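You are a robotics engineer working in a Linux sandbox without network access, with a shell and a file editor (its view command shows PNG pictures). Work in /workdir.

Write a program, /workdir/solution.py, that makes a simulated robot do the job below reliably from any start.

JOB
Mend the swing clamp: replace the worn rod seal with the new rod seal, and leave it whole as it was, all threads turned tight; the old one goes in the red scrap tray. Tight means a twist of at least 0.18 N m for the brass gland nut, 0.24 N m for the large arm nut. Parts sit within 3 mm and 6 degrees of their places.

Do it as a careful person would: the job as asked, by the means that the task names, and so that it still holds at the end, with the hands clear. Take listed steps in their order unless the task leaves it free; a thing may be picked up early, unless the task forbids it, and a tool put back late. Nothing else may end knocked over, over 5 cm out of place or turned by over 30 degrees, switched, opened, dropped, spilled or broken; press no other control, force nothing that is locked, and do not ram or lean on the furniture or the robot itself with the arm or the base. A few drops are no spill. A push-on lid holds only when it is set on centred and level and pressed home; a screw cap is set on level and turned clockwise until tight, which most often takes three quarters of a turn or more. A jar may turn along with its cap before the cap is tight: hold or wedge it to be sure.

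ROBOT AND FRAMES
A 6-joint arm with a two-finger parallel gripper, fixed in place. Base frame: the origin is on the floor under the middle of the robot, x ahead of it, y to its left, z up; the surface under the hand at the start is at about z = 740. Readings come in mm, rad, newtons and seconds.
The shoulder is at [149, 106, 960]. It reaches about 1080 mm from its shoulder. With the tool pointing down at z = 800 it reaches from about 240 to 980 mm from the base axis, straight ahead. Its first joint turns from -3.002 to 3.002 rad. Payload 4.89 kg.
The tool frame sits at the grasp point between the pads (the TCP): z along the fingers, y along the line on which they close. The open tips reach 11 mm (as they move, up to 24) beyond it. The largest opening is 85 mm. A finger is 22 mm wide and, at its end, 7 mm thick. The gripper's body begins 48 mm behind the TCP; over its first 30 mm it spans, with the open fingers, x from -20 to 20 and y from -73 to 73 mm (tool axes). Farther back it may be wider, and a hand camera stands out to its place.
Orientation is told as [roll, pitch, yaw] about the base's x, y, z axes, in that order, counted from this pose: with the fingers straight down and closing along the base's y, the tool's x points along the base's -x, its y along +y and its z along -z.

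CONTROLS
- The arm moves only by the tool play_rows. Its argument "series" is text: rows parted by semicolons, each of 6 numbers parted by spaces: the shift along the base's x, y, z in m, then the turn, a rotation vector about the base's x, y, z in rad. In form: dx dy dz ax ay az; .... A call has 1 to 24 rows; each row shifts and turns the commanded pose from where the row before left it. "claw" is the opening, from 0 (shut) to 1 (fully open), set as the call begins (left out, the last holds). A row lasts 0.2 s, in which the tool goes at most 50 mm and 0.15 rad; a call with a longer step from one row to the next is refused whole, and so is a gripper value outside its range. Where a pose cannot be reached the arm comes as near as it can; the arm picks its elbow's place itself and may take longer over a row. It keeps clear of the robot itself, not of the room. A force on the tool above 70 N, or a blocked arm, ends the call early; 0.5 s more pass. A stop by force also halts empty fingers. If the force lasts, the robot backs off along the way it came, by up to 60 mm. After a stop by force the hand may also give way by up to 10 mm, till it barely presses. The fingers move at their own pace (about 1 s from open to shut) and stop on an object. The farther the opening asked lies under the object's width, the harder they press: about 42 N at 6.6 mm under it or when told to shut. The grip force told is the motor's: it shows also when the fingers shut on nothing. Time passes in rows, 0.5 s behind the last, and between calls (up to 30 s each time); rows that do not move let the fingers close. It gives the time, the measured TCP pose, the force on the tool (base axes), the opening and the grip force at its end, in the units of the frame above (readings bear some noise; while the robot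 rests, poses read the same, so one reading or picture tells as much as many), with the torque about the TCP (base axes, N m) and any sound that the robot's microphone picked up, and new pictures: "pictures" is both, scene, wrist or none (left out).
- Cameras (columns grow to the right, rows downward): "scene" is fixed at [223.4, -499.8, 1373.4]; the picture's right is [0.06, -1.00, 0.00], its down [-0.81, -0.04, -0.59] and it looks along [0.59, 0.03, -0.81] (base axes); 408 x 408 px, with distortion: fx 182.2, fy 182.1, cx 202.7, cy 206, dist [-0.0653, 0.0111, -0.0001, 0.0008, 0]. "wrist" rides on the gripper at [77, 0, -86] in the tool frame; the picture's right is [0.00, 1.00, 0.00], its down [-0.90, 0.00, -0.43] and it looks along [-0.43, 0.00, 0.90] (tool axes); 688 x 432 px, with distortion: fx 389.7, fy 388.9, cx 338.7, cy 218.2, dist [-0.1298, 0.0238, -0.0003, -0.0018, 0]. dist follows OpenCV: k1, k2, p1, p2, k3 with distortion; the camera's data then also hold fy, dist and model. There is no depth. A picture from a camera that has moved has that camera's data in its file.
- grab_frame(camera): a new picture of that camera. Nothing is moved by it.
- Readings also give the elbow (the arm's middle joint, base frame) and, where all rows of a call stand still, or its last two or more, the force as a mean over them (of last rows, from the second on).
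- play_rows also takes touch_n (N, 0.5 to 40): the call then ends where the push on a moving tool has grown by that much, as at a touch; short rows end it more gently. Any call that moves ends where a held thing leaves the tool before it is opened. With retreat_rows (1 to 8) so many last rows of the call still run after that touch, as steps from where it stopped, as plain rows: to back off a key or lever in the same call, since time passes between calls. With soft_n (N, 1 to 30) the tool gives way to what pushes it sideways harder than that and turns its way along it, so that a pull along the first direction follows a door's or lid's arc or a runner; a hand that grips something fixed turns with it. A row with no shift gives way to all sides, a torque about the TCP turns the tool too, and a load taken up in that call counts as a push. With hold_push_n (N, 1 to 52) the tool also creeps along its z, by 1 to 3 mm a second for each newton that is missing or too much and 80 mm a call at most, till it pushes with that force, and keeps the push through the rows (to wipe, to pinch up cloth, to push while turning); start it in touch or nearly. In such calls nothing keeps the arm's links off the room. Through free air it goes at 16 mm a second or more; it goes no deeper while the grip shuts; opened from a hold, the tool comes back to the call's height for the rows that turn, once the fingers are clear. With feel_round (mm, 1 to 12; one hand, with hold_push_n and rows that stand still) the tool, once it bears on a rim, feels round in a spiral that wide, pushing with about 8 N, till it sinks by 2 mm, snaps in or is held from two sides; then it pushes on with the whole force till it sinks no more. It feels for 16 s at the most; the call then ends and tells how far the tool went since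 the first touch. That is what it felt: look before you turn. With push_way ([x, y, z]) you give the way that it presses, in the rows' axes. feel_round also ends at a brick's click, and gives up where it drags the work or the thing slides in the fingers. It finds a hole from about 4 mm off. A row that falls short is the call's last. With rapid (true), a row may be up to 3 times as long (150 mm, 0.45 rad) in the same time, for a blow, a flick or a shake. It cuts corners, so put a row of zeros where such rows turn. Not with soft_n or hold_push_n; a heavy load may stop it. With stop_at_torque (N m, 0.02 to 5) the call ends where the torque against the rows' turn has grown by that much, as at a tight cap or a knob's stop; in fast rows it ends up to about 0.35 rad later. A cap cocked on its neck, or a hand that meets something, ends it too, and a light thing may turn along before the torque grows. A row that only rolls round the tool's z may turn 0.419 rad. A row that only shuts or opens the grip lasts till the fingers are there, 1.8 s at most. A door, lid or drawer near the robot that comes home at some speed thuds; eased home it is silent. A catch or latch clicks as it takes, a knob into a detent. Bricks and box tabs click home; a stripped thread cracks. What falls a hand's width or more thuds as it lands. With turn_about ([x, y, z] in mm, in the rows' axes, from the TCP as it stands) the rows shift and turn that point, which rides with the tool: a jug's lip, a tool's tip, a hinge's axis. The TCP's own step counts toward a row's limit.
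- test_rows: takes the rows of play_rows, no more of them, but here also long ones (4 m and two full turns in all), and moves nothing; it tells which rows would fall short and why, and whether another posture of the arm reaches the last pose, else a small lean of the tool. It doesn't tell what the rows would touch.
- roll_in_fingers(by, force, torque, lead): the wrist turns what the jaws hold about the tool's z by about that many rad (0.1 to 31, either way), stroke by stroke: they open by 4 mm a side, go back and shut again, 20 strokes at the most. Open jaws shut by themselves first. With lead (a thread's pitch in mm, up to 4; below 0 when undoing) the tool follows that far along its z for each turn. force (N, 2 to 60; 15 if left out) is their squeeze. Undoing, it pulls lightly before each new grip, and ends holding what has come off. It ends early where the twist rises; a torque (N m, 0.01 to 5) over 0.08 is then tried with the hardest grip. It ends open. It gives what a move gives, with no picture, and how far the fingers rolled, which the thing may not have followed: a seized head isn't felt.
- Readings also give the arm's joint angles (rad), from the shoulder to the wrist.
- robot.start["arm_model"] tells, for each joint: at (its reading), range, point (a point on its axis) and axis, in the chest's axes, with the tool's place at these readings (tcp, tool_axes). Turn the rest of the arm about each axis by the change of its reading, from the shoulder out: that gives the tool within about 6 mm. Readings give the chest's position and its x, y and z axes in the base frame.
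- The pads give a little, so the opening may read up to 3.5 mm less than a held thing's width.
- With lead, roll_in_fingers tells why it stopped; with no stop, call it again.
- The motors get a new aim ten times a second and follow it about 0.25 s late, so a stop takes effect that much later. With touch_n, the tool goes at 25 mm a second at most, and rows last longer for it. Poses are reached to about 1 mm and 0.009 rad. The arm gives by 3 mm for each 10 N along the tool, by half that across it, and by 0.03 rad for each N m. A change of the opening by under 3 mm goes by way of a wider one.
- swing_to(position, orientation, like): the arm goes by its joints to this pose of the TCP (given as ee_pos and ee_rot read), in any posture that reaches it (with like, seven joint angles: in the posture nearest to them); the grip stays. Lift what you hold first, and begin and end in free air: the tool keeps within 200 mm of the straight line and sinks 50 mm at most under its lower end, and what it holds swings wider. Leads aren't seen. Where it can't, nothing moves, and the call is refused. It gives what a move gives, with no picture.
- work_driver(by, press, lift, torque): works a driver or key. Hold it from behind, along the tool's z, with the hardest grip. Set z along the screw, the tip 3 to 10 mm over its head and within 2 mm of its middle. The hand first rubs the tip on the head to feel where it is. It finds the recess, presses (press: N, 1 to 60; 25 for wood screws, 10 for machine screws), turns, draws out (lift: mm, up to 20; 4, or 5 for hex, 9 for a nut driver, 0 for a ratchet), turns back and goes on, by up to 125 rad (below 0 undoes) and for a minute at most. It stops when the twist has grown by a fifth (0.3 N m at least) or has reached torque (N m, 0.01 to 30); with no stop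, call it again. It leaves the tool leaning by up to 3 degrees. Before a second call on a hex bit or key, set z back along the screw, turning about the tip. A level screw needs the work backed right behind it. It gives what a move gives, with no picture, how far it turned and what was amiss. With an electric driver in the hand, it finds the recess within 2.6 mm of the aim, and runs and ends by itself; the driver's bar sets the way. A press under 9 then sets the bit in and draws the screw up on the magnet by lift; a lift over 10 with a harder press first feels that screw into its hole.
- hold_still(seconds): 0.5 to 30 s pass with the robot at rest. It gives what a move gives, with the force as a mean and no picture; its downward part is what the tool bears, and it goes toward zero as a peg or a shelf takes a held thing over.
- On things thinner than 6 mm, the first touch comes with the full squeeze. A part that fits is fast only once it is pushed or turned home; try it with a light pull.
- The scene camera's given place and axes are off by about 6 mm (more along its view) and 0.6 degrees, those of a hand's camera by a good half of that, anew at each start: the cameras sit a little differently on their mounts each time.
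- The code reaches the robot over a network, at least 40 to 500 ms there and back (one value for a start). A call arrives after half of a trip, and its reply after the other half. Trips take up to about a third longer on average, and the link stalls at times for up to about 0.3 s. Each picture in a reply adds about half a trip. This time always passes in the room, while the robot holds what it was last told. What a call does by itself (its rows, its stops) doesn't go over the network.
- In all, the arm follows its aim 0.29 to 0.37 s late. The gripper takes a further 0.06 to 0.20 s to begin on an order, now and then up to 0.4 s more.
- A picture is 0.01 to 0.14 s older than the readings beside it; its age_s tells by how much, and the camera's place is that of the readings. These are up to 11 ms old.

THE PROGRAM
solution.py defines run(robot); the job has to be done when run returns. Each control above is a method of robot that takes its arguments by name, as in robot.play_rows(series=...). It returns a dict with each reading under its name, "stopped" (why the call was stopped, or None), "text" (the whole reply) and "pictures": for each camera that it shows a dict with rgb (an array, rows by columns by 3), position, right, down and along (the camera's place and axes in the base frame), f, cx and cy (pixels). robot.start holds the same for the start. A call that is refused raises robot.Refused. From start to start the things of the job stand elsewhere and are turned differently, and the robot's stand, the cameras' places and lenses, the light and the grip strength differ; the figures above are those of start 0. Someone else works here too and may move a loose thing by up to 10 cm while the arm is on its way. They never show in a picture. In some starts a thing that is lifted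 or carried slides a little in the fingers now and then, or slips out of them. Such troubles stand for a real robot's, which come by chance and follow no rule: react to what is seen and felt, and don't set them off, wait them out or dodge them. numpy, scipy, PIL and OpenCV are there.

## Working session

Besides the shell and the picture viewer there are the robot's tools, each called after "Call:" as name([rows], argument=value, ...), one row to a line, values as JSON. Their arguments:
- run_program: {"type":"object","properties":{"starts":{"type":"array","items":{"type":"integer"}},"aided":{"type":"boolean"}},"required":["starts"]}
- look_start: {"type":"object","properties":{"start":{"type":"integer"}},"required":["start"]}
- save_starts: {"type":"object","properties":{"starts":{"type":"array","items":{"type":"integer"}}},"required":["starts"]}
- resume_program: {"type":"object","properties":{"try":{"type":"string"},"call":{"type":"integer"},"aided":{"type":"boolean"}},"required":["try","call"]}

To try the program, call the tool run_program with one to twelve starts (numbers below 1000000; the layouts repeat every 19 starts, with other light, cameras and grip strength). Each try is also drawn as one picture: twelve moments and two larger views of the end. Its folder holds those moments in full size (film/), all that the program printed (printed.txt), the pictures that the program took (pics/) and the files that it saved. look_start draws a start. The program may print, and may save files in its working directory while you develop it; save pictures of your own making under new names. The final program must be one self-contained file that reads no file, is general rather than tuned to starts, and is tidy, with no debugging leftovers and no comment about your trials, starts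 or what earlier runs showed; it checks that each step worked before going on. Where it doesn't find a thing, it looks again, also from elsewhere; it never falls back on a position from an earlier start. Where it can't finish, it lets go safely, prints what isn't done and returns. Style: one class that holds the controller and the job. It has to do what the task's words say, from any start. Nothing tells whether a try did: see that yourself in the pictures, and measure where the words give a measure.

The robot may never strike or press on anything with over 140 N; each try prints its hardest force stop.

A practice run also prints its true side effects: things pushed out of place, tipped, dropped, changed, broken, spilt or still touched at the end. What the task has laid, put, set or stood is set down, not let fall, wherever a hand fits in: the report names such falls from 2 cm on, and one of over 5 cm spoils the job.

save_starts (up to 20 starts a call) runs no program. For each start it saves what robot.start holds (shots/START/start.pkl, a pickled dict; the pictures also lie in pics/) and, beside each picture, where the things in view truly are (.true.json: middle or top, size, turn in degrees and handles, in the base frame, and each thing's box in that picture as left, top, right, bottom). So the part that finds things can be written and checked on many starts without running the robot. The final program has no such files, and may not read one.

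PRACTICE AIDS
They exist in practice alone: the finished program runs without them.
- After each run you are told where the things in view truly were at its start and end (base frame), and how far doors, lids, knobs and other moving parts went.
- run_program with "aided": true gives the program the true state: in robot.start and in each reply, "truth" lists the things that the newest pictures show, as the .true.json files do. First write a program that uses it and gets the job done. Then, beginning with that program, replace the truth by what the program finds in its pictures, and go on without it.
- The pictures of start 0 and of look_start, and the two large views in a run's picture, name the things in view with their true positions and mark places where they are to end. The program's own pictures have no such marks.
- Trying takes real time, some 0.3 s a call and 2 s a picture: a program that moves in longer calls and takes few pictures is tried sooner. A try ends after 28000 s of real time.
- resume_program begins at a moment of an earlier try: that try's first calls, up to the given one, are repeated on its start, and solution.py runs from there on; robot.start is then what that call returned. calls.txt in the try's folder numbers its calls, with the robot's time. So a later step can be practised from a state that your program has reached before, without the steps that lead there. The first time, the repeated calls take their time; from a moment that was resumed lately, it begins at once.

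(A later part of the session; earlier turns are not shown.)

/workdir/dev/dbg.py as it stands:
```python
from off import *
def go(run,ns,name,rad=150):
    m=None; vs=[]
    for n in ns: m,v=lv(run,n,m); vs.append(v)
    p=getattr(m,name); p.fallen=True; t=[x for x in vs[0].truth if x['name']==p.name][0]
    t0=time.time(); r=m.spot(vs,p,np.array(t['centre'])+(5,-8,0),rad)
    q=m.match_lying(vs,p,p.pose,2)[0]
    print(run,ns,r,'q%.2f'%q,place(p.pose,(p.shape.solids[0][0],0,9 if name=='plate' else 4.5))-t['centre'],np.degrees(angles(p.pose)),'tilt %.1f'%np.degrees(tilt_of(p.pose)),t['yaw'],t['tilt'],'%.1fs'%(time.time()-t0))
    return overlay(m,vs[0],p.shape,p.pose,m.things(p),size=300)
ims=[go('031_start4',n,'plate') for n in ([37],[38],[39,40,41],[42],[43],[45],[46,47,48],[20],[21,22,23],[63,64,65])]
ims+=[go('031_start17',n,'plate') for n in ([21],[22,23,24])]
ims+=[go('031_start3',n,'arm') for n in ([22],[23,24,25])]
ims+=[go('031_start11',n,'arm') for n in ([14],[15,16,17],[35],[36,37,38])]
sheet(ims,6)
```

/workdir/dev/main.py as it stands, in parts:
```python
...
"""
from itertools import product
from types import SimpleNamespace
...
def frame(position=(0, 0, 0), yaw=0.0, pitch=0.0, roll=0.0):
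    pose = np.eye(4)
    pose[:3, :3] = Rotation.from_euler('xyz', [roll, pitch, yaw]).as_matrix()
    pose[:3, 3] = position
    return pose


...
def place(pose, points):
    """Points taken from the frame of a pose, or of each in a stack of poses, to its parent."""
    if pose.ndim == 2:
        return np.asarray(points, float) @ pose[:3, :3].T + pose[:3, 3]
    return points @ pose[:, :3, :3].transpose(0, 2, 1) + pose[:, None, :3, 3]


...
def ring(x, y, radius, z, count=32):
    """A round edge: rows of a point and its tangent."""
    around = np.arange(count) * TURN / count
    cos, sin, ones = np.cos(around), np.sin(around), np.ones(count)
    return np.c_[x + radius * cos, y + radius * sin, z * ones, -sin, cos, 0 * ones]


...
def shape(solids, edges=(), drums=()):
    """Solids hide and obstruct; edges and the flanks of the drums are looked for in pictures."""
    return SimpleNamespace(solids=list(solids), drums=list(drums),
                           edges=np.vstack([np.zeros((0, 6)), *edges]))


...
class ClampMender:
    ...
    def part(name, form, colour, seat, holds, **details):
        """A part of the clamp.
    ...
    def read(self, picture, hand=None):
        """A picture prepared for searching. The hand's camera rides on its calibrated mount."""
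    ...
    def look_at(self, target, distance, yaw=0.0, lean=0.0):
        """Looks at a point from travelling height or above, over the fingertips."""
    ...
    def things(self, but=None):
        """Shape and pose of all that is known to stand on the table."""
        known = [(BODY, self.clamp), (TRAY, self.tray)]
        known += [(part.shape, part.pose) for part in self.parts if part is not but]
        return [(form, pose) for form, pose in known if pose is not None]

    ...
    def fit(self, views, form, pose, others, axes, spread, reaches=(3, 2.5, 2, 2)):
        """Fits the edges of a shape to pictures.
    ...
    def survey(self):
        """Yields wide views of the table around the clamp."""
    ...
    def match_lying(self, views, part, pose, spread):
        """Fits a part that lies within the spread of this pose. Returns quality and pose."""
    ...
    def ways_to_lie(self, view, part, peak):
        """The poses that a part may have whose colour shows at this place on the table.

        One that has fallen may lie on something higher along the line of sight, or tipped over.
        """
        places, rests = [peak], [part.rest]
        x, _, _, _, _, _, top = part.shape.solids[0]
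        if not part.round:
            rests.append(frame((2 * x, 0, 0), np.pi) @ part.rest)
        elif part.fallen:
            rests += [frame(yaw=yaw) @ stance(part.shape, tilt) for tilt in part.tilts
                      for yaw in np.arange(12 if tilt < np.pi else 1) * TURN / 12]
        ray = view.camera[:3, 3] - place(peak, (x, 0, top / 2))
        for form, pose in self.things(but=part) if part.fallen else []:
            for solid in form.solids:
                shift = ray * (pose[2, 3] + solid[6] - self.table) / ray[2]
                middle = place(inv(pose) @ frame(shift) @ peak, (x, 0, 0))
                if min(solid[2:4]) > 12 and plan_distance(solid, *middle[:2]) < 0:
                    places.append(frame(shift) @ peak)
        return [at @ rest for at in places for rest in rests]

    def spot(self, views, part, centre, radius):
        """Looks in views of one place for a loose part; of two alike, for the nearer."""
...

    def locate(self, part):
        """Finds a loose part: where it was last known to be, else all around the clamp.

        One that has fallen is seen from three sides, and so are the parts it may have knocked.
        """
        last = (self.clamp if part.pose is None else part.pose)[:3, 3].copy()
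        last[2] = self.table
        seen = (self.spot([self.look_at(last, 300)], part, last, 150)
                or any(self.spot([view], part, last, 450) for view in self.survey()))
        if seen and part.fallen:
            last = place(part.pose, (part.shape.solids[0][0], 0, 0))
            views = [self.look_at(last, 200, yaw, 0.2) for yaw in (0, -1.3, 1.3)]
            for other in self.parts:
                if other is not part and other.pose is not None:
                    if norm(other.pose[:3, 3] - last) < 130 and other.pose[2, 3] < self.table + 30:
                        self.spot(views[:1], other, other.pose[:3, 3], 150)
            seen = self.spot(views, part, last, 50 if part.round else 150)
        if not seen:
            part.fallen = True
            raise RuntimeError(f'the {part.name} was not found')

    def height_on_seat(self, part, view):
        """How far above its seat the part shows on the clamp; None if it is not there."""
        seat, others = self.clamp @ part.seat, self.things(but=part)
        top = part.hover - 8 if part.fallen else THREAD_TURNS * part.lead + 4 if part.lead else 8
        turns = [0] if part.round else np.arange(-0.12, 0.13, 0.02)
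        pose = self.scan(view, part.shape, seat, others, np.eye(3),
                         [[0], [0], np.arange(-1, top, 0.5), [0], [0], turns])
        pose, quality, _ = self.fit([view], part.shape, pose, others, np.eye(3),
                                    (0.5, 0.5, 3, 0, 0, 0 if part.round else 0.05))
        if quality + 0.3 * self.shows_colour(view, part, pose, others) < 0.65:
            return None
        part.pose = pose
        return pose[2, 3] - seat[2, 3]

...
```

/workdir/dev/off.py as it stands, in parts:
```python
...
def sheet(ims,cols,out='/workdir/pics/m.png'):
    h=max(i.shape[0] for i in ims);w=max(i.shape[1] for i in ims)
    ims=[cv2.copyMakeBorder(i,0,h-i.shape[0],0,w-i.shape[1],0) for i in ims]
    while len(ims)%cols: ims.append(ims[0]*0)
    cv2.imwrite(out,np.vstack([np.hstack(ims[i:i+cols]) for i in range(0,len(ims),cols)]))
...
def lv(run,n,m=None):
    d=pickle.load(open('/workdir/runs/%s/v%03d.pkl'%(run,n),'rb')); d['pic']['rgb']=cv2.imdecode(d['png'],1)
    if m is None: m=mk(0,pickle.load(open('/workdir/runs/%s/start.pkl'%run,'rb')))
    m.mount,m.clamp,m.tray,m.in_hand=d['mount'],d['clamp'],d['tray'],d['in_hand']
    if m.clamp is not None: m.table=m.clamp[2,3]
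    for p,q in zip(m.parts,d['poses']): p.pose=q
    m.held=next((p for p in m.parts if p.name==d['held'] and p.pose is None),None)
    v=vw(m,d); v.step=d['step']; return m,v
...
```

View /workdir/pics/m.png

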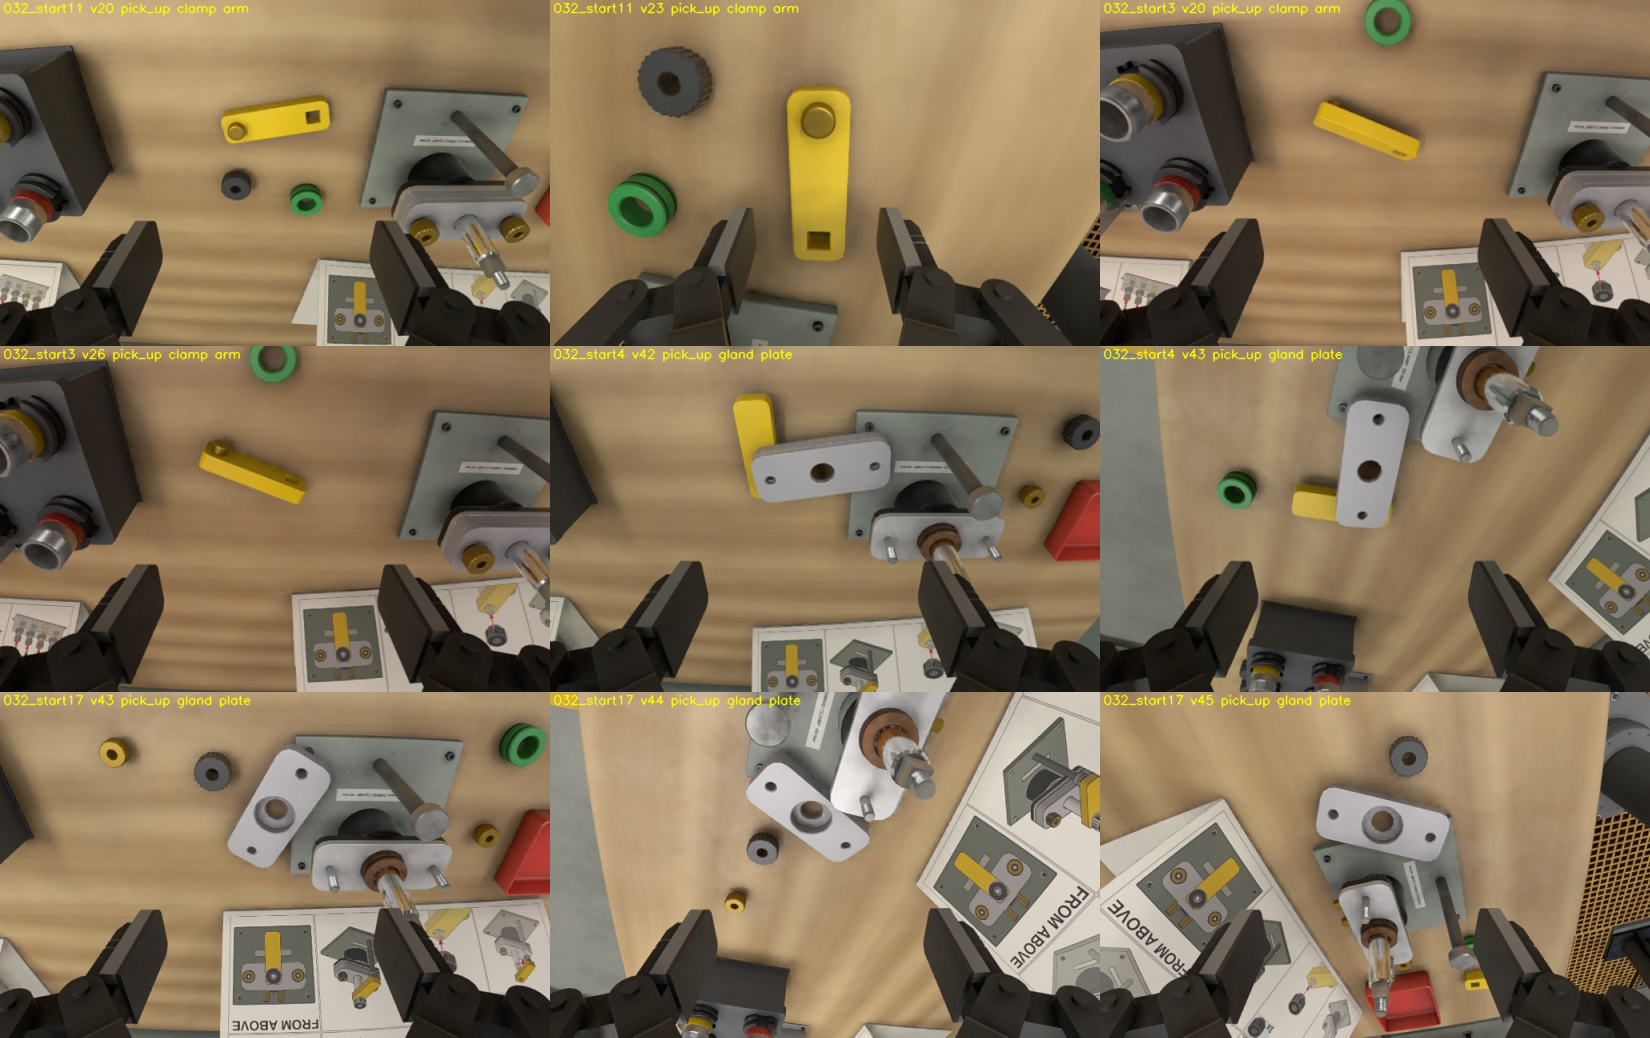

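```bash
cd /workdir/dev; python3 - <<'EOF'
s=open('main.py').read()
def rep(a,b):
    global s
    assert s.count(a)==1,a
    s=s.replace(a,b)
a=s.index("    def locate(self, part):"); b=s.index("    def height_on_seat(")
s=s[:a]+'''    def confirm(self, part):
        """Looks at a fallen part from three sides, and at the parts that it may have knocked."""
        middle = place(part.pose, (part.shape.solids[0][0], 0, 0))
        try:
            views = [self.look_at(middle, 200, yaw, 0.2) for yaw in (0, -1.3, 1.3)]
        except RuntimeError:
            return False
        for other in self.parts:
            if other is not part and other.pose is not None and other.pose[2, 3] < self.table + 30:
                if norm(other.pose[:3, 3] - middle) < 130:
                    self.spot(views[:1], other, other.pose[:3, 3], 150)
        return self.spot(views, part, middle, 50 if part.round else 150)

    def locate(self, part):
        """Finds a loose part: where it was last known to be, else all around the clamp."""
        known = part.pose
        last = np.r_[(self.clamp if known is None else known)[:2, 3], self.table]
        for count, view in enumerate(chain([self.look_at(last, 300)], self.survey())):
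            if self.spot([view], part, last, 450 if count else 150):
                if not part.fallen or self.confirm(part):
                    return
                part.pose = known
        part.fallen = True
        raise RuntimeError(f'the {part.name} was not found')

'''+s[b:]
rep("from itertools import product","from itertools import chain, product")
rep('''        for form, pose in self.things(but=part) if part.fallen else []:
''','''        if part.fallen and not part.round:
            places += [frame(ray * height / ray[2]) @ peak for height in (6, 15)]
        for form, pose in self.things(but=part) if part.fallen and part.round else []:
''')
open('main.py','w').write(s)
EOF
sed -i '/^ims=/,$d' dbg.py; cat >> dbg.py <<'EOF'
if __name__=='__main__':
    ims=[go('032_start4',n,'plate') for n in ([36],[37],[38,39,40],[41],[42,43,44],[62],[21,22,23],[26,27,28])]
    ims+=[go('032_start17',n,'plate') for n in ([36],[43,44,45],[21,22,23])]
    ims+=[go('031_start4',n,'plate') for n in ([37],[39,40,41],[45])]
    ims+=[go('032_start11',n,'arm') for n in ([15,16,17],[20,21,22],[23],[25,26,27])]
    sheet(ims,6)
    for run,n in (('032_start11',23),('032_start11',18),('032_start11',28),('032_start11',33),('032_start3',18)):
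        m,v=lv(run,n); p=m.arm; q,pose=m.match_lying([v],p,p.pose,4)
        for r in (8,9):
          PAD=shape([],[ring(-70,0,r,23,40)]); a,b,_=m.fit([v],PAD,pose,[],np.eye(3),(3,3,3,0,0,0),(10,8,6,4,3,2)); print(run,n,r,'%.2f'%q,(inv(pose)@a)[:3,3],'%.2f'%b)
EOF
python3 dbg.py
```

```text
032_start4 [36] False q0.06 [ -0.91   0.32 172.13] [-17.36   0.03   0.29] tilt 17.4 -83.0 7 1.3s
032_start4 [37] True q0.75 [-0.4  -1.09 -0.08] [-3.86  5.01  6.4 ] tilt 6.3 -83.0 7 1.6s
032_start4 [38, 39, 40] True q0.72 [ 0.38 -0.67 -0.3 ] [-3.29  4.95  6.65] tilt 5.9 -83.0 7 1.7s
032_start4 [41] True q0.68 [ 0.98 -1.23 -2.01] [-1.14  3.91  7.53] tilt 4.1 -83.0 7 1.6s
032_start4 [42, 43, 44] True q0.70 [ 0.21 -0.47 -0.33] [-3.72  5.09  6.49] tilt 6.3 -83.0 7 1.7s
032_start4 [62] True q0.72 [ 0.03 -1.02  0.15] [   1.03   -5.27 -172.61] tilt 5.4 -83.0 7 1.4s
032_start4 [21, 22, 23] True q0.76 [-0.62 -0.46  0.22] [0.   0.   5.95] tilt 0.0 -84.0 0 3.3s
032_start4 [26, 27, 28] True q0.76 [ 0.04 -0.04  0.23] [ 0.    0.   13.45] tilt 0.0 -76.0 0 3.1s
032_start17 [36] False q0.17 [-22.52 -11.22 180.66] [-17.3   -0.48  -0.19] tilt 17.3 -29.0 171 2.1s
032_start17 [43, 44, 45] False q0.53 [ 7.79 -6.25 -6.56] [-0.56 -5.07 62.47] tilt 5.1 -29.0 171 3.4s
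032_start17 [21, 22, 23] True q0.71 [-0.32 -0.22  0.22] [ 0.  0. 71.] tilt 0.0 -19.0 180 3.0s
031_start4 [37] True q0.72 [-1.07 -0.27  2.22] [ 2.45 -9.12  4.45] tilt 9.4 -86.0 13 1.9s
031_start4 [39, 40, 41] True q0.71 [-0.41  0.1   0.94] [ -0.   -10.25   4.28] tilt 10.3 -86.0 13 2.8s
031_start4 [45] True q0.73 [-0.46 -0.07  1.46] [ -0.34 -11.37   3.4 ] tilt 11.4 -87.0 13 1.8s
032_start11 [15, 16, 17] True q0.97 [ 0.18 -0.42  0.88] [ 0.    5.96 12.41] tilt 6.0 -78.0 6 2.5s
032_start11 [20, 21, 22] True q1.00 [ 0.29 -0.12 -7.31] [ -2.12   0.33 100.13] tilt 2.1 -170.0 180 2.5s
032_start11 [23] True q0.83 [-0.27 -2.93 -4.65] [  3.52  -0.36 100.3 ] tilt 3.5 -170.0 180 1.3s
032_start11 [25, 26, 27] True q0.96 [-0.22 -0.15  0.69] [   1.27    5.73 -130.36] tilt 5.9 140.0 6 2.7s
032_start11 23 8 0.88 [-2.45 -0.17  0.61] 0.95
032_start11 23 9 0.88 [-1.22  0.4  -4.94] 0.57
032_start11 18 8 0.90 [0. 0. 0.] 0.00
032_start11 18 9 0.90 [0. 0. 0.] 0.00
032_start11 28 8 0.49 [-0.  0.  0.] 0.00
032_start11 28 9 0.49 [-0.  0.  0.] 0.00
032_start11 33 8 0.82 [0. 0. 0.] 0.00
032_start11 33 9 0.82 [0. 0. 0.] 0.00
032_start3 18 8 0.88 [-0. -0.  0.] 0.00
032_start3 18 9 0.88 [-0. -0.  0.] 0.00
```

View /workdir/pics/m.png

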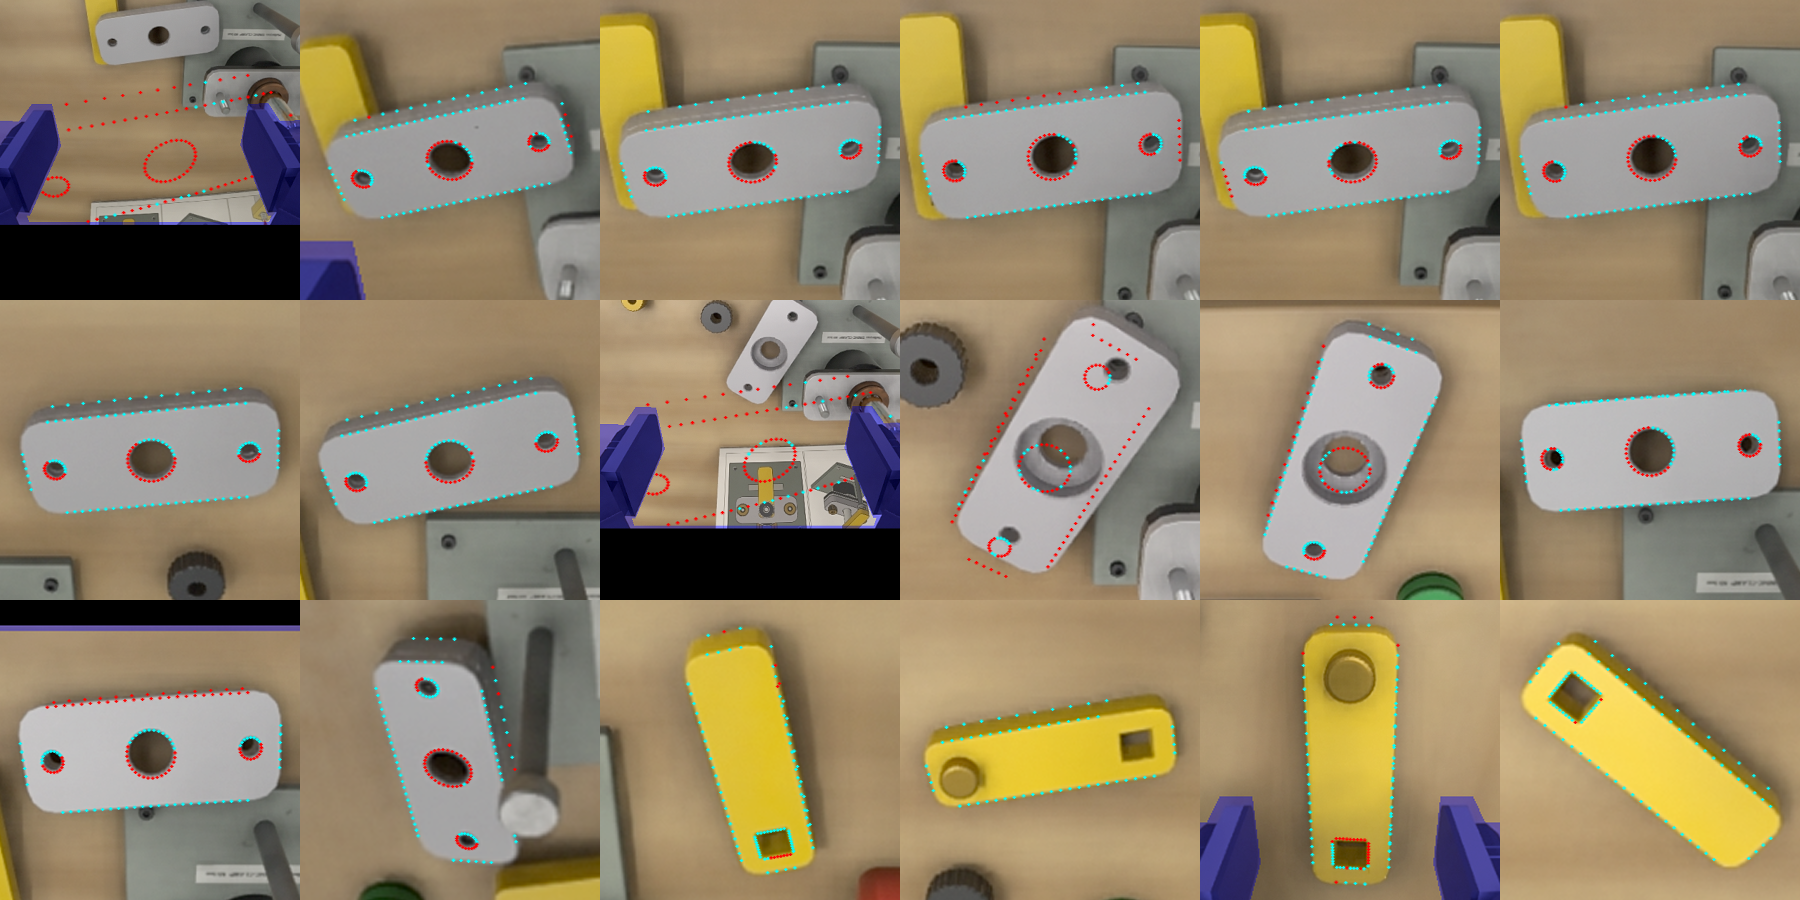

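```bash
cd /workdir && wc -l dev/main.py dev/wrap.py && sed -n 1,420p dev/main.py
```

```text
 1275 dev/main.py
   49 dev/wrap.py
 1324 total
"""Mends the swing clamp: takes it apart, swaps the rod seal and builds it up again.

Lengths are in mm, angles in rad, and poses are 4 x 4 matrices. The hand frame sits at the
grasp point, with z pointing away from the fingertips and the camera on its -x side. The
clamp frame sits on the table under the rod, with the clamp arm pointing along its -x.
"""
from itertools import chain, product
from types import SimpleNamespace

import cv2
import numpy as np
from numpy.linalg import inv, norm
from scipy.spatial.transform import Rotation

QUARTER = np.pi / 2
TURN = 2 * np.pi


# ---------------------------------------------------------------------------- geometry

def frame(position=(0, 0, 0), yaw=0.0, pitch=0.0, roll=0.0):
    pose = np.eye(4)
    pose[:3, :3] = Rotation.from_euler('xyz', [roll, pitch, yaw]).as_matrix()
    pose[:3, 3] = position
    return pose


def angles(pose):
    """Roll, pitch and yaw of a pose."""
    return Rotation.from_matrix(pose[:3, :3]).as_euler('xyz')


def raised(pose, height):
    return frame((0, 0, height)) @ pose


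def swung(pose, pivot, rotation):
    """The pose turned about a point by a rotation vector."""
    turn = np.eye(4)
    turn[:3, :3] = Rotation.from_rotvec(rotation).as_matrix()
    return frame(pivot) @ turn @ frame(-np.asarray(pivot)) @ pose


def nudged(pose, axes, steps):
    """The pose moved by shifts and rotation vectors (..., 6) that are given in these axes."""
    steps = np.asarray(steps, float)
    turns = Rotation.from_rotvec(steps[..., 3:] @ axes.T).as_matrix()
    poses = np.broadcast_to(pose, steps.shape[:-1] + (4, 4)).copy()
    poses[..., :3, :3] = turns @ pose[:3, :3]
    poses[..., :3, 3] += steps[..., :3] @ axes.T
    return poses


def difference(goal, start):
    """Shift and rotation vector, in base axes, that lead from one pose to another."""
    turn = Rotation.from_matrix(goal[:3, :3] @ start[:3, :3].T).as_rotvec()
    return np.r_[goal[:3, 3] - start[:3, 3], turn]


def between(start, goal, step, turn):
    """Poses from start to goal; the yaw never wraps, so the wrist keeps within its range."""
    ends = [np.r_[pose[:3, 3], angles(pose)[::-1]] for pose in (start, goal)]
    span = ends[1] - ends[0]
    count = max(1, int(np.ceil(max(norm(span[:3]) / step, np.abs(span[3:]).sum() / turn))))
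    return [frame(at[:3], *at[3:]) for at in np.linspace(*ends, count + 1)[1:]]


def place(pose, points):
    """Points taken from the frame of a pose, or of each in a stack of poses, to its parent."""
    if pose.ndim == 2:
        return np.asarray(points, float) @ pose[:3, :3].T + pose[:3, 3]
    return points @ pose[:, :3, :3].transpose(0, 2, 1) + pose[:, None, :3, 3]


def plan_distance(solid, x, y):
    """Signed distance from the rounded rectangle that is the ground plan of a solid."""
    middle_x, middle_y, half_x, half_y, corner = solid[:5]
    out_x = np.abs(x - middle_x) - half_x + corner
    out_y = np.abs(y - middle_y) - half_y + corner
    outside = np.hypot(np.maximum(out_x, 0), np.maximum(out_y, 0))
    return outside + np.minimum(np.maximum(out_x, out_y), 0) - corner


def solid_distance(solid, points):
    height = np.maximum(points[..., 2] - solid[6], solid[5] - points[..., 2])
    sideways = plan_distance(solid, points[..., 0], points[..., 1])
    return np.hypot(np.maximum(sideways, 0), np.maximum(height, 0))


def is_hidden(points, eye, solids):
    """Which points lie behind one of the solids as seen from the eye."""
    hidden = np.zeros(len(points), bool)
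    rays = eye - points
    for solid in solids:
        levels = (np.array([solid[5] + 0.3, solid[6] - 1.2]) - points[:, 2:]) / rays[:, 2:]
        enter, leave = np.maximum(levels.min(1), 0), np.minimum(levels.max(1), 1)
        along = np.linspace(enter, leave, 16)
        depth = plan_distance(solid, points[:, 0] + along * rays[:, 0],
                              points[:, 1] + along * rays[:, 1])
        hidden |= (leave > enter) & (depth.min(0) < -0.6)
    return hidden


def drum(x, y, radius, bottom, top):
    """A round solid. A solid is (x, y, half x, half y, corner radius, bottom, top)."""
    return x, y, radius, radius, radius, bottom, top


def ring(x, y, radius, z, count=32):
    """A round edge: rows of a point and its tangent."""
    around = np.arange(count) * TURN / count
    cos, sin, ones = np.cos(around), np.sin(around), np.ones(count)
    return np.c_[x + radius * cos, y + radius * sin, z * ones, -sin, cos, 0 * ones]


def border(x, y, half_x, half_y, corner, z, step=4.0):
    """The straight edges of a rounded rectangle: rows of a point and its tangent."""
    def ticks(half):
        return np.linspace(-half, half, int(2 * half / step) + 2)
    rows = [(x + at, y + side * half_y, z, 1, 0, 0)
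            for side in (-1, 1) for at in ticks(half_x - corner)]
    rows += [(x + side * half_x, y + at, z, 0, 1, 0)
             for side in (-1, 1) for at in ticks(half_y - corner)]
    return np.array(rows, float)


def flanks(solid, eye, count=6):
    """The two upright outlines of a drum as seen from the eye."""
    x, y, radius, _, _, bottom, top = solid
    towards = np.arctan2(eye[1] - y, eye[0] - x)
    aside = np.arccos(min(1.0, radius / np.hypot(eye[0] - x, eye[1] - y)))
    return np.array([(x + radius * np.cos(angle), y + radius * np.sin(angle), z, 0, 0, 1)
                     for angle in (towards - aside, towards + aside)
                     for z in np.linspace(bottom + 2, top - 2, count)])


def shape(solids, edges=(), drums=()):
    """Solids hide and obstruct; edges and the flanks of the drums are looked for in pictures."""
    return SimpleNamespace(solids=list(solids), drums=list(drums),
                           edges=np.vstack([np.zeros((0, 6)), *edges]))


def stance(form, tilt):
    """How a round shape that is tipped by this angle touches the ground below its middle."""
    lowest = min(z * np.cos(tilt) - solid[2] * abs(np.sin(tilt))
                 for solid in form.solids for z in solid[5:])
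    return frame((-form.solids[0][6] / 2 * np.sin(tilt), 0, -lowest), pitch=tilt)


def tilt_of(pose):
    return np.arccos(np.clip(pose[2, 2], -1, 1))


def patches_of(colour, x, half_x, half_y, z):
    """Weighted colour patches that respond to a blot of this size with nothing like it around.

    A patch is (colour, weight, x, y, half x, half y, z).
    """
    near, far = (half_x + 6) * (half_y + 6), (half_x + 16) * (half_y + 16)
    return [(colour, 1.0, x, 0, 0.9 * half_x, 0.9 * half_y, z),
            (colour, near / (far - near), x, 0, half_x + 6, half_y + 6, z),
            (colour, -far / (far - near), x, 0, half_x + 16, half_y + 16, z)]


# ---------------------------------------------------------------------------- the things

STUD_Y = 46.0
POST = drum(-72, 0, 6, 14, 108)
BODY = shape(
    [(-22.7, 0, 72, 74.5, 2, 0, 10), drum(0, 0, 30, 10, 54), (0, 0, 24.5, 59.5, 12, 54, 66),
     (40, 0, 14, 22, 0, 20, 36), POST, drum(-72, 0, 11, 108, 120), drum(0, 0, 10, 66, 127),
     (0, 0, 6, 6, 1, 127, 141), drum(0, 0, 5, 141, 154),
     drum(0, STUD_Y, 4, 66, 93.5), drum(0, -STUD_Y, 4, 66, 93.5)],
    [border(-22.7, 0, 71.9, 74.5, 5, 9.7), border(-43, 0, 6.1, 35.1, 2, 10)], [POST])
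SEAL = shape(
    [drum(0, 0, 18, 0, 18)],
    [ring(0, 0, 18, z, 40) for z in (3.2, 5.1, 12.8, 14.7)]
    + [ring(0, 0, 17, 18, 48), ring(0, 0, 11.05, 18, 40)], [drum(0, 0, 18, 0, 18)])
PLATE = shape(
    [(0, 0, 25, 60, 12, 0, 18)],
    [border(0, 0, 24.7, 59.7, 15, 17.7), border(0, 0, 24.7, 59.7, 15, 0.5, 8),
     ring(0, 0, 11.1, 18), ring(0, STUD_Y, 5, 18, 20), ring(0, -STUD_Y, 5, 18, 20)])
ARM = shape(
    [(-35, 0, 50, 15, 8, 0, 16)],
    [border(-35, 0, 49.7, 14.7, 9, 15.6), border(-35, 0, 49.7, 14.7, 9, 0.5, 8),
     border(0, 0, 6.8, 6.8, 1.5, 16, 1.5)])
GLAND_NUT = shape(
    [drum(0, 0, 11.8, 5, 18), drum(0, 0, 7, 0, 5)],
    [ring(0, 0, 10.8, 18), ring(0, 0, 11.5, 5.2), ring(0, 0, 4.7, 18, 24),
     ring(0, 0, 7, 0, 24), ring(0, 0, 4.7, 0, 24)], [drum(0, 0, 11.65, 4, 18)])
ARM_NUT = shape(
    [drum(0, 0, 15.8, 5, 20), drum(0, 0, 10, 0, 5)],
    [ring(0, 0, 14.75, 20), ring(0, 0, 15.5, 5.2), ring(0, 0, 5.62, 20, 24),
     ring(0, 0, 10, 0, 24), ring(0, 0, 5.62, 0, 24)], [drum(0, 0, 15.7, 4, 20)])
TRAY = shape([(side * 49, 0, 2, 65, 0, 0, 30) for side in (-1, 1)]
             + [(0, side * 64, 50, 2, 0, 0, 30) for side in (-1, 1)])
TRAY_FLOOR = 4.0
TRAY_PATCHES = patches_of('red', 0, 50, 65, 20)
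CLAMP_PATCHES = patches_of('yellow', -35, 50, 15, 140) + [
    ('dark', 0.3, 0, 0, 10, 10, 160), ('wood', 0.4, -125, 0, 15, 70, 0),
    ('grey', 0.3, -65, 50, 22, 18, 10), ('grey', 0.3, -65, -50, 22, 18, 10)]

TABLE_GUESS = 740.0     # the table's height until it has been measured
TRANSIT = 202.0         # the grasp point travels this high over the table, clear of the clamp
YAW_RANGE = (-2.8, 2.1)
PITCH_RANGE = (-0.55, 0.8)
TIPPED = 0.5            # a part that leans by more than this does not stand upright
THREAD_TURNS = 6.0
SNUG = 0.12             # the twist, in N m, at which a nut has met its seat
MAP_CELL, MAP_HALF = 4.0, 440.0
EDGE_CONTRAST = 0.015
ATTEMPTS = 8


class ClampMender:
    """The controller of arm, gripper and cameras, and the job that is done with them."""

    def __init__(self, robot):
        self.robot = robot
        self.state = robot.start
        self.aim = self.hand
        self.setbacks = (RuntimeError, robot.Refused)
        self.nominal_mount = inv(self.hand) @ self.given_camera(robot.start['pictures']['wrist'])
        self.mount = self.nominal_mount
        self.table = TABLE_GUESS
        self.clamp = self.tray = self.held = self.in_hand = None
        self.free = np.zeros((int(2 * MAP_HALF / MAP_CELL) + 1,) * 2, np.uint8)
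        self.blocked = []

        sideways = (-QUARTER, QUARTER)
        nut_holds = [frame((0, 0, 27), yaw) for yaw in sideways]
        seal_holds = [frame(yaw=yaw) @ frame((-7, 0, 33.6), pitch=-np.pi / 6) for yaw in sideways]
        self.arm_nut = self.part(
            'large arm nut', ARM_NUT, 'dark', (0, 0, 143), [frame((0, 0, 27), -0.3)],
            width=(28, 33.5), opening=45, hover=30, tilts=(0.87, QUARTER, np.pi),
            lead=1.5, stroke=3 * QUARTER, twist=0.24)
        self.gland_nuts = [self.part(
            'brass gland nut', GLAND_NUT, 'brass', (0, side * STUD_Y, 84), nut_holds,
            width=(20.5, 25.5), opening=34, hover=23, tilts=(1.01, QUARTER, np.pi),
            lead=1.25, stroke=QUARTER, twist=0.18) for side in (1, -1)]
        self.arm = self.part(
            'clamp arm', ARM, 'yellow', (0, 0, 127),
            [frame((-35, 0, 25), yaw) for yaw in (0, np.pi)], width=(28, 32.5), opening=46,
            hover=48, round=False, rest=frame((0, 0, 1.3), pitch=0.104))
        self.plate = self.part(
            'gland plate', PLATE, 'steel', (0, 0, 66),
            [frame(yaw=yaw) @ frame((-35, 0, 23.5)) for yaw in sideways],
            width=(47.5, 52.5), opening=62, hover=102, round=False)
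        self.worn_seal, self.new_seal = [self.part(
            name, SEAL, colour, (0, 0, 60), seal_holds,
            width=(32, 38), opening=46, hover=106, tilts=(QUARTER,))
            for name, colour in (('worn rod seal', 'brown'), ('new rod seal', 'green'))]
        self.stack = [self.plate, *self.gland_nuts, self.arm, self.arm_nut]
        self.parts = [self.worn_seal, self.new_seal, *self.stack]

    @staticmethod
    def part(name, form, colour, seat, holds, **details):
        """A part of the clamp.

        seat: its place in the clamp frame; holds: hand poses, in its frame, that fit in there;
        width: what the grip may read on it; hover: how far above its seat it is free;
        rest: how it lies on the table; tilts: at which a round part may lie after a fall;
        lead, stroke and twist: for nuts only.
        """
        x, _, half_x, half_y, _, _, top = form.solids[0]
        known = dict(name=name, shape=form, colour=colour, seat=frame(seat), holds=holds,
                     patches=patches_of(colour, x, half_x, half_y, top / 2),
                     round=True, rest=frame(), lead=None, pose=None, fallen=False)
        return SimpleNamespace(**{**known, **details})

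    # ------------------------------------------------------------------------ moving

    @property
    def hand(self):
        return frame(self.state['ee_pos'], *self.state['ee_rot'][::-1])

    @property
    def width(self):
        return self.state['grip_width']

    @property
    def pull(self):
        """The downward force on the tool."""
        return -self.state.get('mean force', self.state['wrist_force'])[2]

    def series(self, poses):
        rows = [difference(goal, start) for start, goal in zip([self.aim, *poses], poses)]
        return '; '.join(' '.join(f'{value:.7f}' for value in np.r_[row[:3] / 1000, row[3:]])
                         for row in rows)

    def follow(self, poses, opening=None, **options):
        """Plays one row for each pose. Tells whether the hand got to the last without a stop."""
        if opening is not None:
            options['claw'] = min(1.0, opening / 85)
        for first in range(0, len(poses), 24):
            start, some = self.aim, poses[first:first + 24]
            self.state = self.robot.play_rows(series=self.series(some), **options)
            self.aim = some[-1]
            stopped = self.state['stopped']
            if stopped and 'touch_n' in options:
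                way = difference(self.aim, start)[:3]
                short = difference(self.hand, self.aim)[:3] @ way / max(way @ way, 1e-9)
                self.aim = frame(way * short) @ self.aim
            elif stopped or 'hold_push_n' in options:
                self.aim = self.hand
            if self.held and self.width < self.held.width[0] - 4:
                lost, self.held = self.held, None
                lost.pose, lost.fallen = self.hand @ self.in_hand, True
                raise RuntimeError(f'the {lost.name} slipped out of the fingers')
            if stopped:
                return False
        return True

    def move(self, goal, step=40.0, rest=0, **options):
        return self.follow(between(self.aim, goal, step, 0.14) + [goal] * rest, **options)

    def feel_to(self, goal, force=4.0, step=4.0):
        """Moves slowly until the goal or a touch. Returns how far above the goal it ended."""
        self.move(goal, step, touch_n=force)
        return self.hand[2, 3] - goal[2, 3]

    def settle(self):
        """Takes out what is left between the aim and the measured pose."""
        goal = self.aim
        for _ in range(2):
            error = difference(goal, self.hand)
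            if norm(error[:3]) < 1.4 and norm(error[3:]) < 0.012:
                return
            self.aim = self.hand
            if not self.move(goal, rest=2):
                raise RuntimeError('the hand is blocked')

    def from_shoulder(self, pose):
        """The level way from the robot's shoulder to a pose."""
        return (pose[..., :3, 3] - self.robot.start['arm_model']['point'][0]) * [1, 1, 0]

    def outward(self, pose):
        return self.from_shoulder(pose) / norm(self.from_shoulder(pose))

    @staticmethod
    def can_turn_to(pose, spare=0.0):
        return YAW_RANGE[0] + spare <= angles(pose)[2] <= YAW_RANGE[1] - spare

    def can_reach(self, pose):
        if not self.can_turn_to(pose):
            return False
        beyond = frame(3 * self.outward(pose)) @ pose
        reply = self.robot.test_rows(series=self.series(between(self.aim, beyond, 500, 1.0)))
        return 'would fall short' not in reply

    def within_reach(self, pose, pivot=None):
        """The pose, leaned towards the robot about the pivot as far as its reach asks for."""
        pivot = pose[:3, 3] if pivot is None else pivot
        for lean in (0.0, 0.12, 0.25, 0.4, 0.55):
            leaned = swung(pose, pivot, lean * np.cross(self.outward(pose), [0, 0, 1]))
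            if self.can_reach(leaned):
                return leaned
        raise RuntimeError('a place is out of reach')

    def overhead(self, pose):
        """The way point at travelling height over a pose; none if it is high enough itself."""
        missing = self.table + TRANSIT - pose[2, 3]
        return [self.within_reach(raised(pose, missing))] if missing > 12 else []

    def travel(self, goal, opening=None, wary=False):
        """Goes up, across and down to a goal in free air; if wary, it feels its way down."""
        way = []
        if norm(difference(goal, self.aim)[[0, 1, 3, 4, 5]] * [1, 1, 60, 60, 60]) > 12:
            way = self.overhead(self.aim) + self.overhead(goal)
        descent = dict(step=5, touch_n=8) if wary else dict(step=25)
        if not (all(self.move(point, opening=opening) for point in way)
                and self.move(goal, rest=2, opening=opening, **descent)):
            raise RuntimeError('the hand was stopped on its way')
        self.settle()

    def spin(self, axis, angle, lead=0.0, step=0.13):
        """Poses that screw the hand about the upright axis through a point."""
        turns = np.linspace(0, angle, int(np.ceil(abs(angle) / step)) + 1)[1:]
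        return [raised(swung(self.aim, axis, (0, 0, turn)), lead * turn / TURN) for turn in turns]

    def grip(self, part):
        self.follow([self.aim], opening=0)
        if not part.width[0] <= self.width <= part.width[1]:
            self.follow([self.aim], opening=part.opening)
            raise RuntimeError(f'the fingers did not close on the {part.name}')

    def take(self, part):
        """Notes that the part, which is gripped, goes with the hand from now on."""
        self.held, self.in_hand, part.pose = part, inv(self.hand) @ part.pose, None
        self.in_hand[1, 3] = 0.0

    def release(self):
        part, self.held = self.held, None
        part.pose = self.hand @ self.in_hand
        self.follow([self.aim], opening=part.opening)

    def lift(self, height):
        """Draws the hand straight up, giving way where what it holds binds."""
        top = self.aim[2, 3] + height
        for _ in range(4):
            if self.move(raised(self.aim, top - self.aim[2, 3]), 5, touch_n=15):
                return
            self.aim = self.hand
        raise RuntimeError('the hand cannot be drawn up')

    # ------------------------------------------------------------------------ pictures

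    @staticmethod
    def given_camera(picture):
        axes = np.array([picture['right'], picture['down'], picture['along']]).T
        pose = frame(picture['position'])
        pose[:3, :3] = Rotation.from_matrix(axes).as_matrix()
        return pose

    @staticmethod
    def colour_masks(rgb):
        """Colour classes, judged against the wood of the table so that a cast cancels out."""
        level = np.log(cv2.GaussianBlur(rgb.astype(np.float32), (0, 0), 0.9) + 6)
        tones = np.dstack([np.diff(level, axis=2), level[..., 1]])
        woody = (np.abs(tones[..., 0] + 0.21) < 0.14) & (np.abs(tones[..., 1] + 0.36) < 0.2)
```

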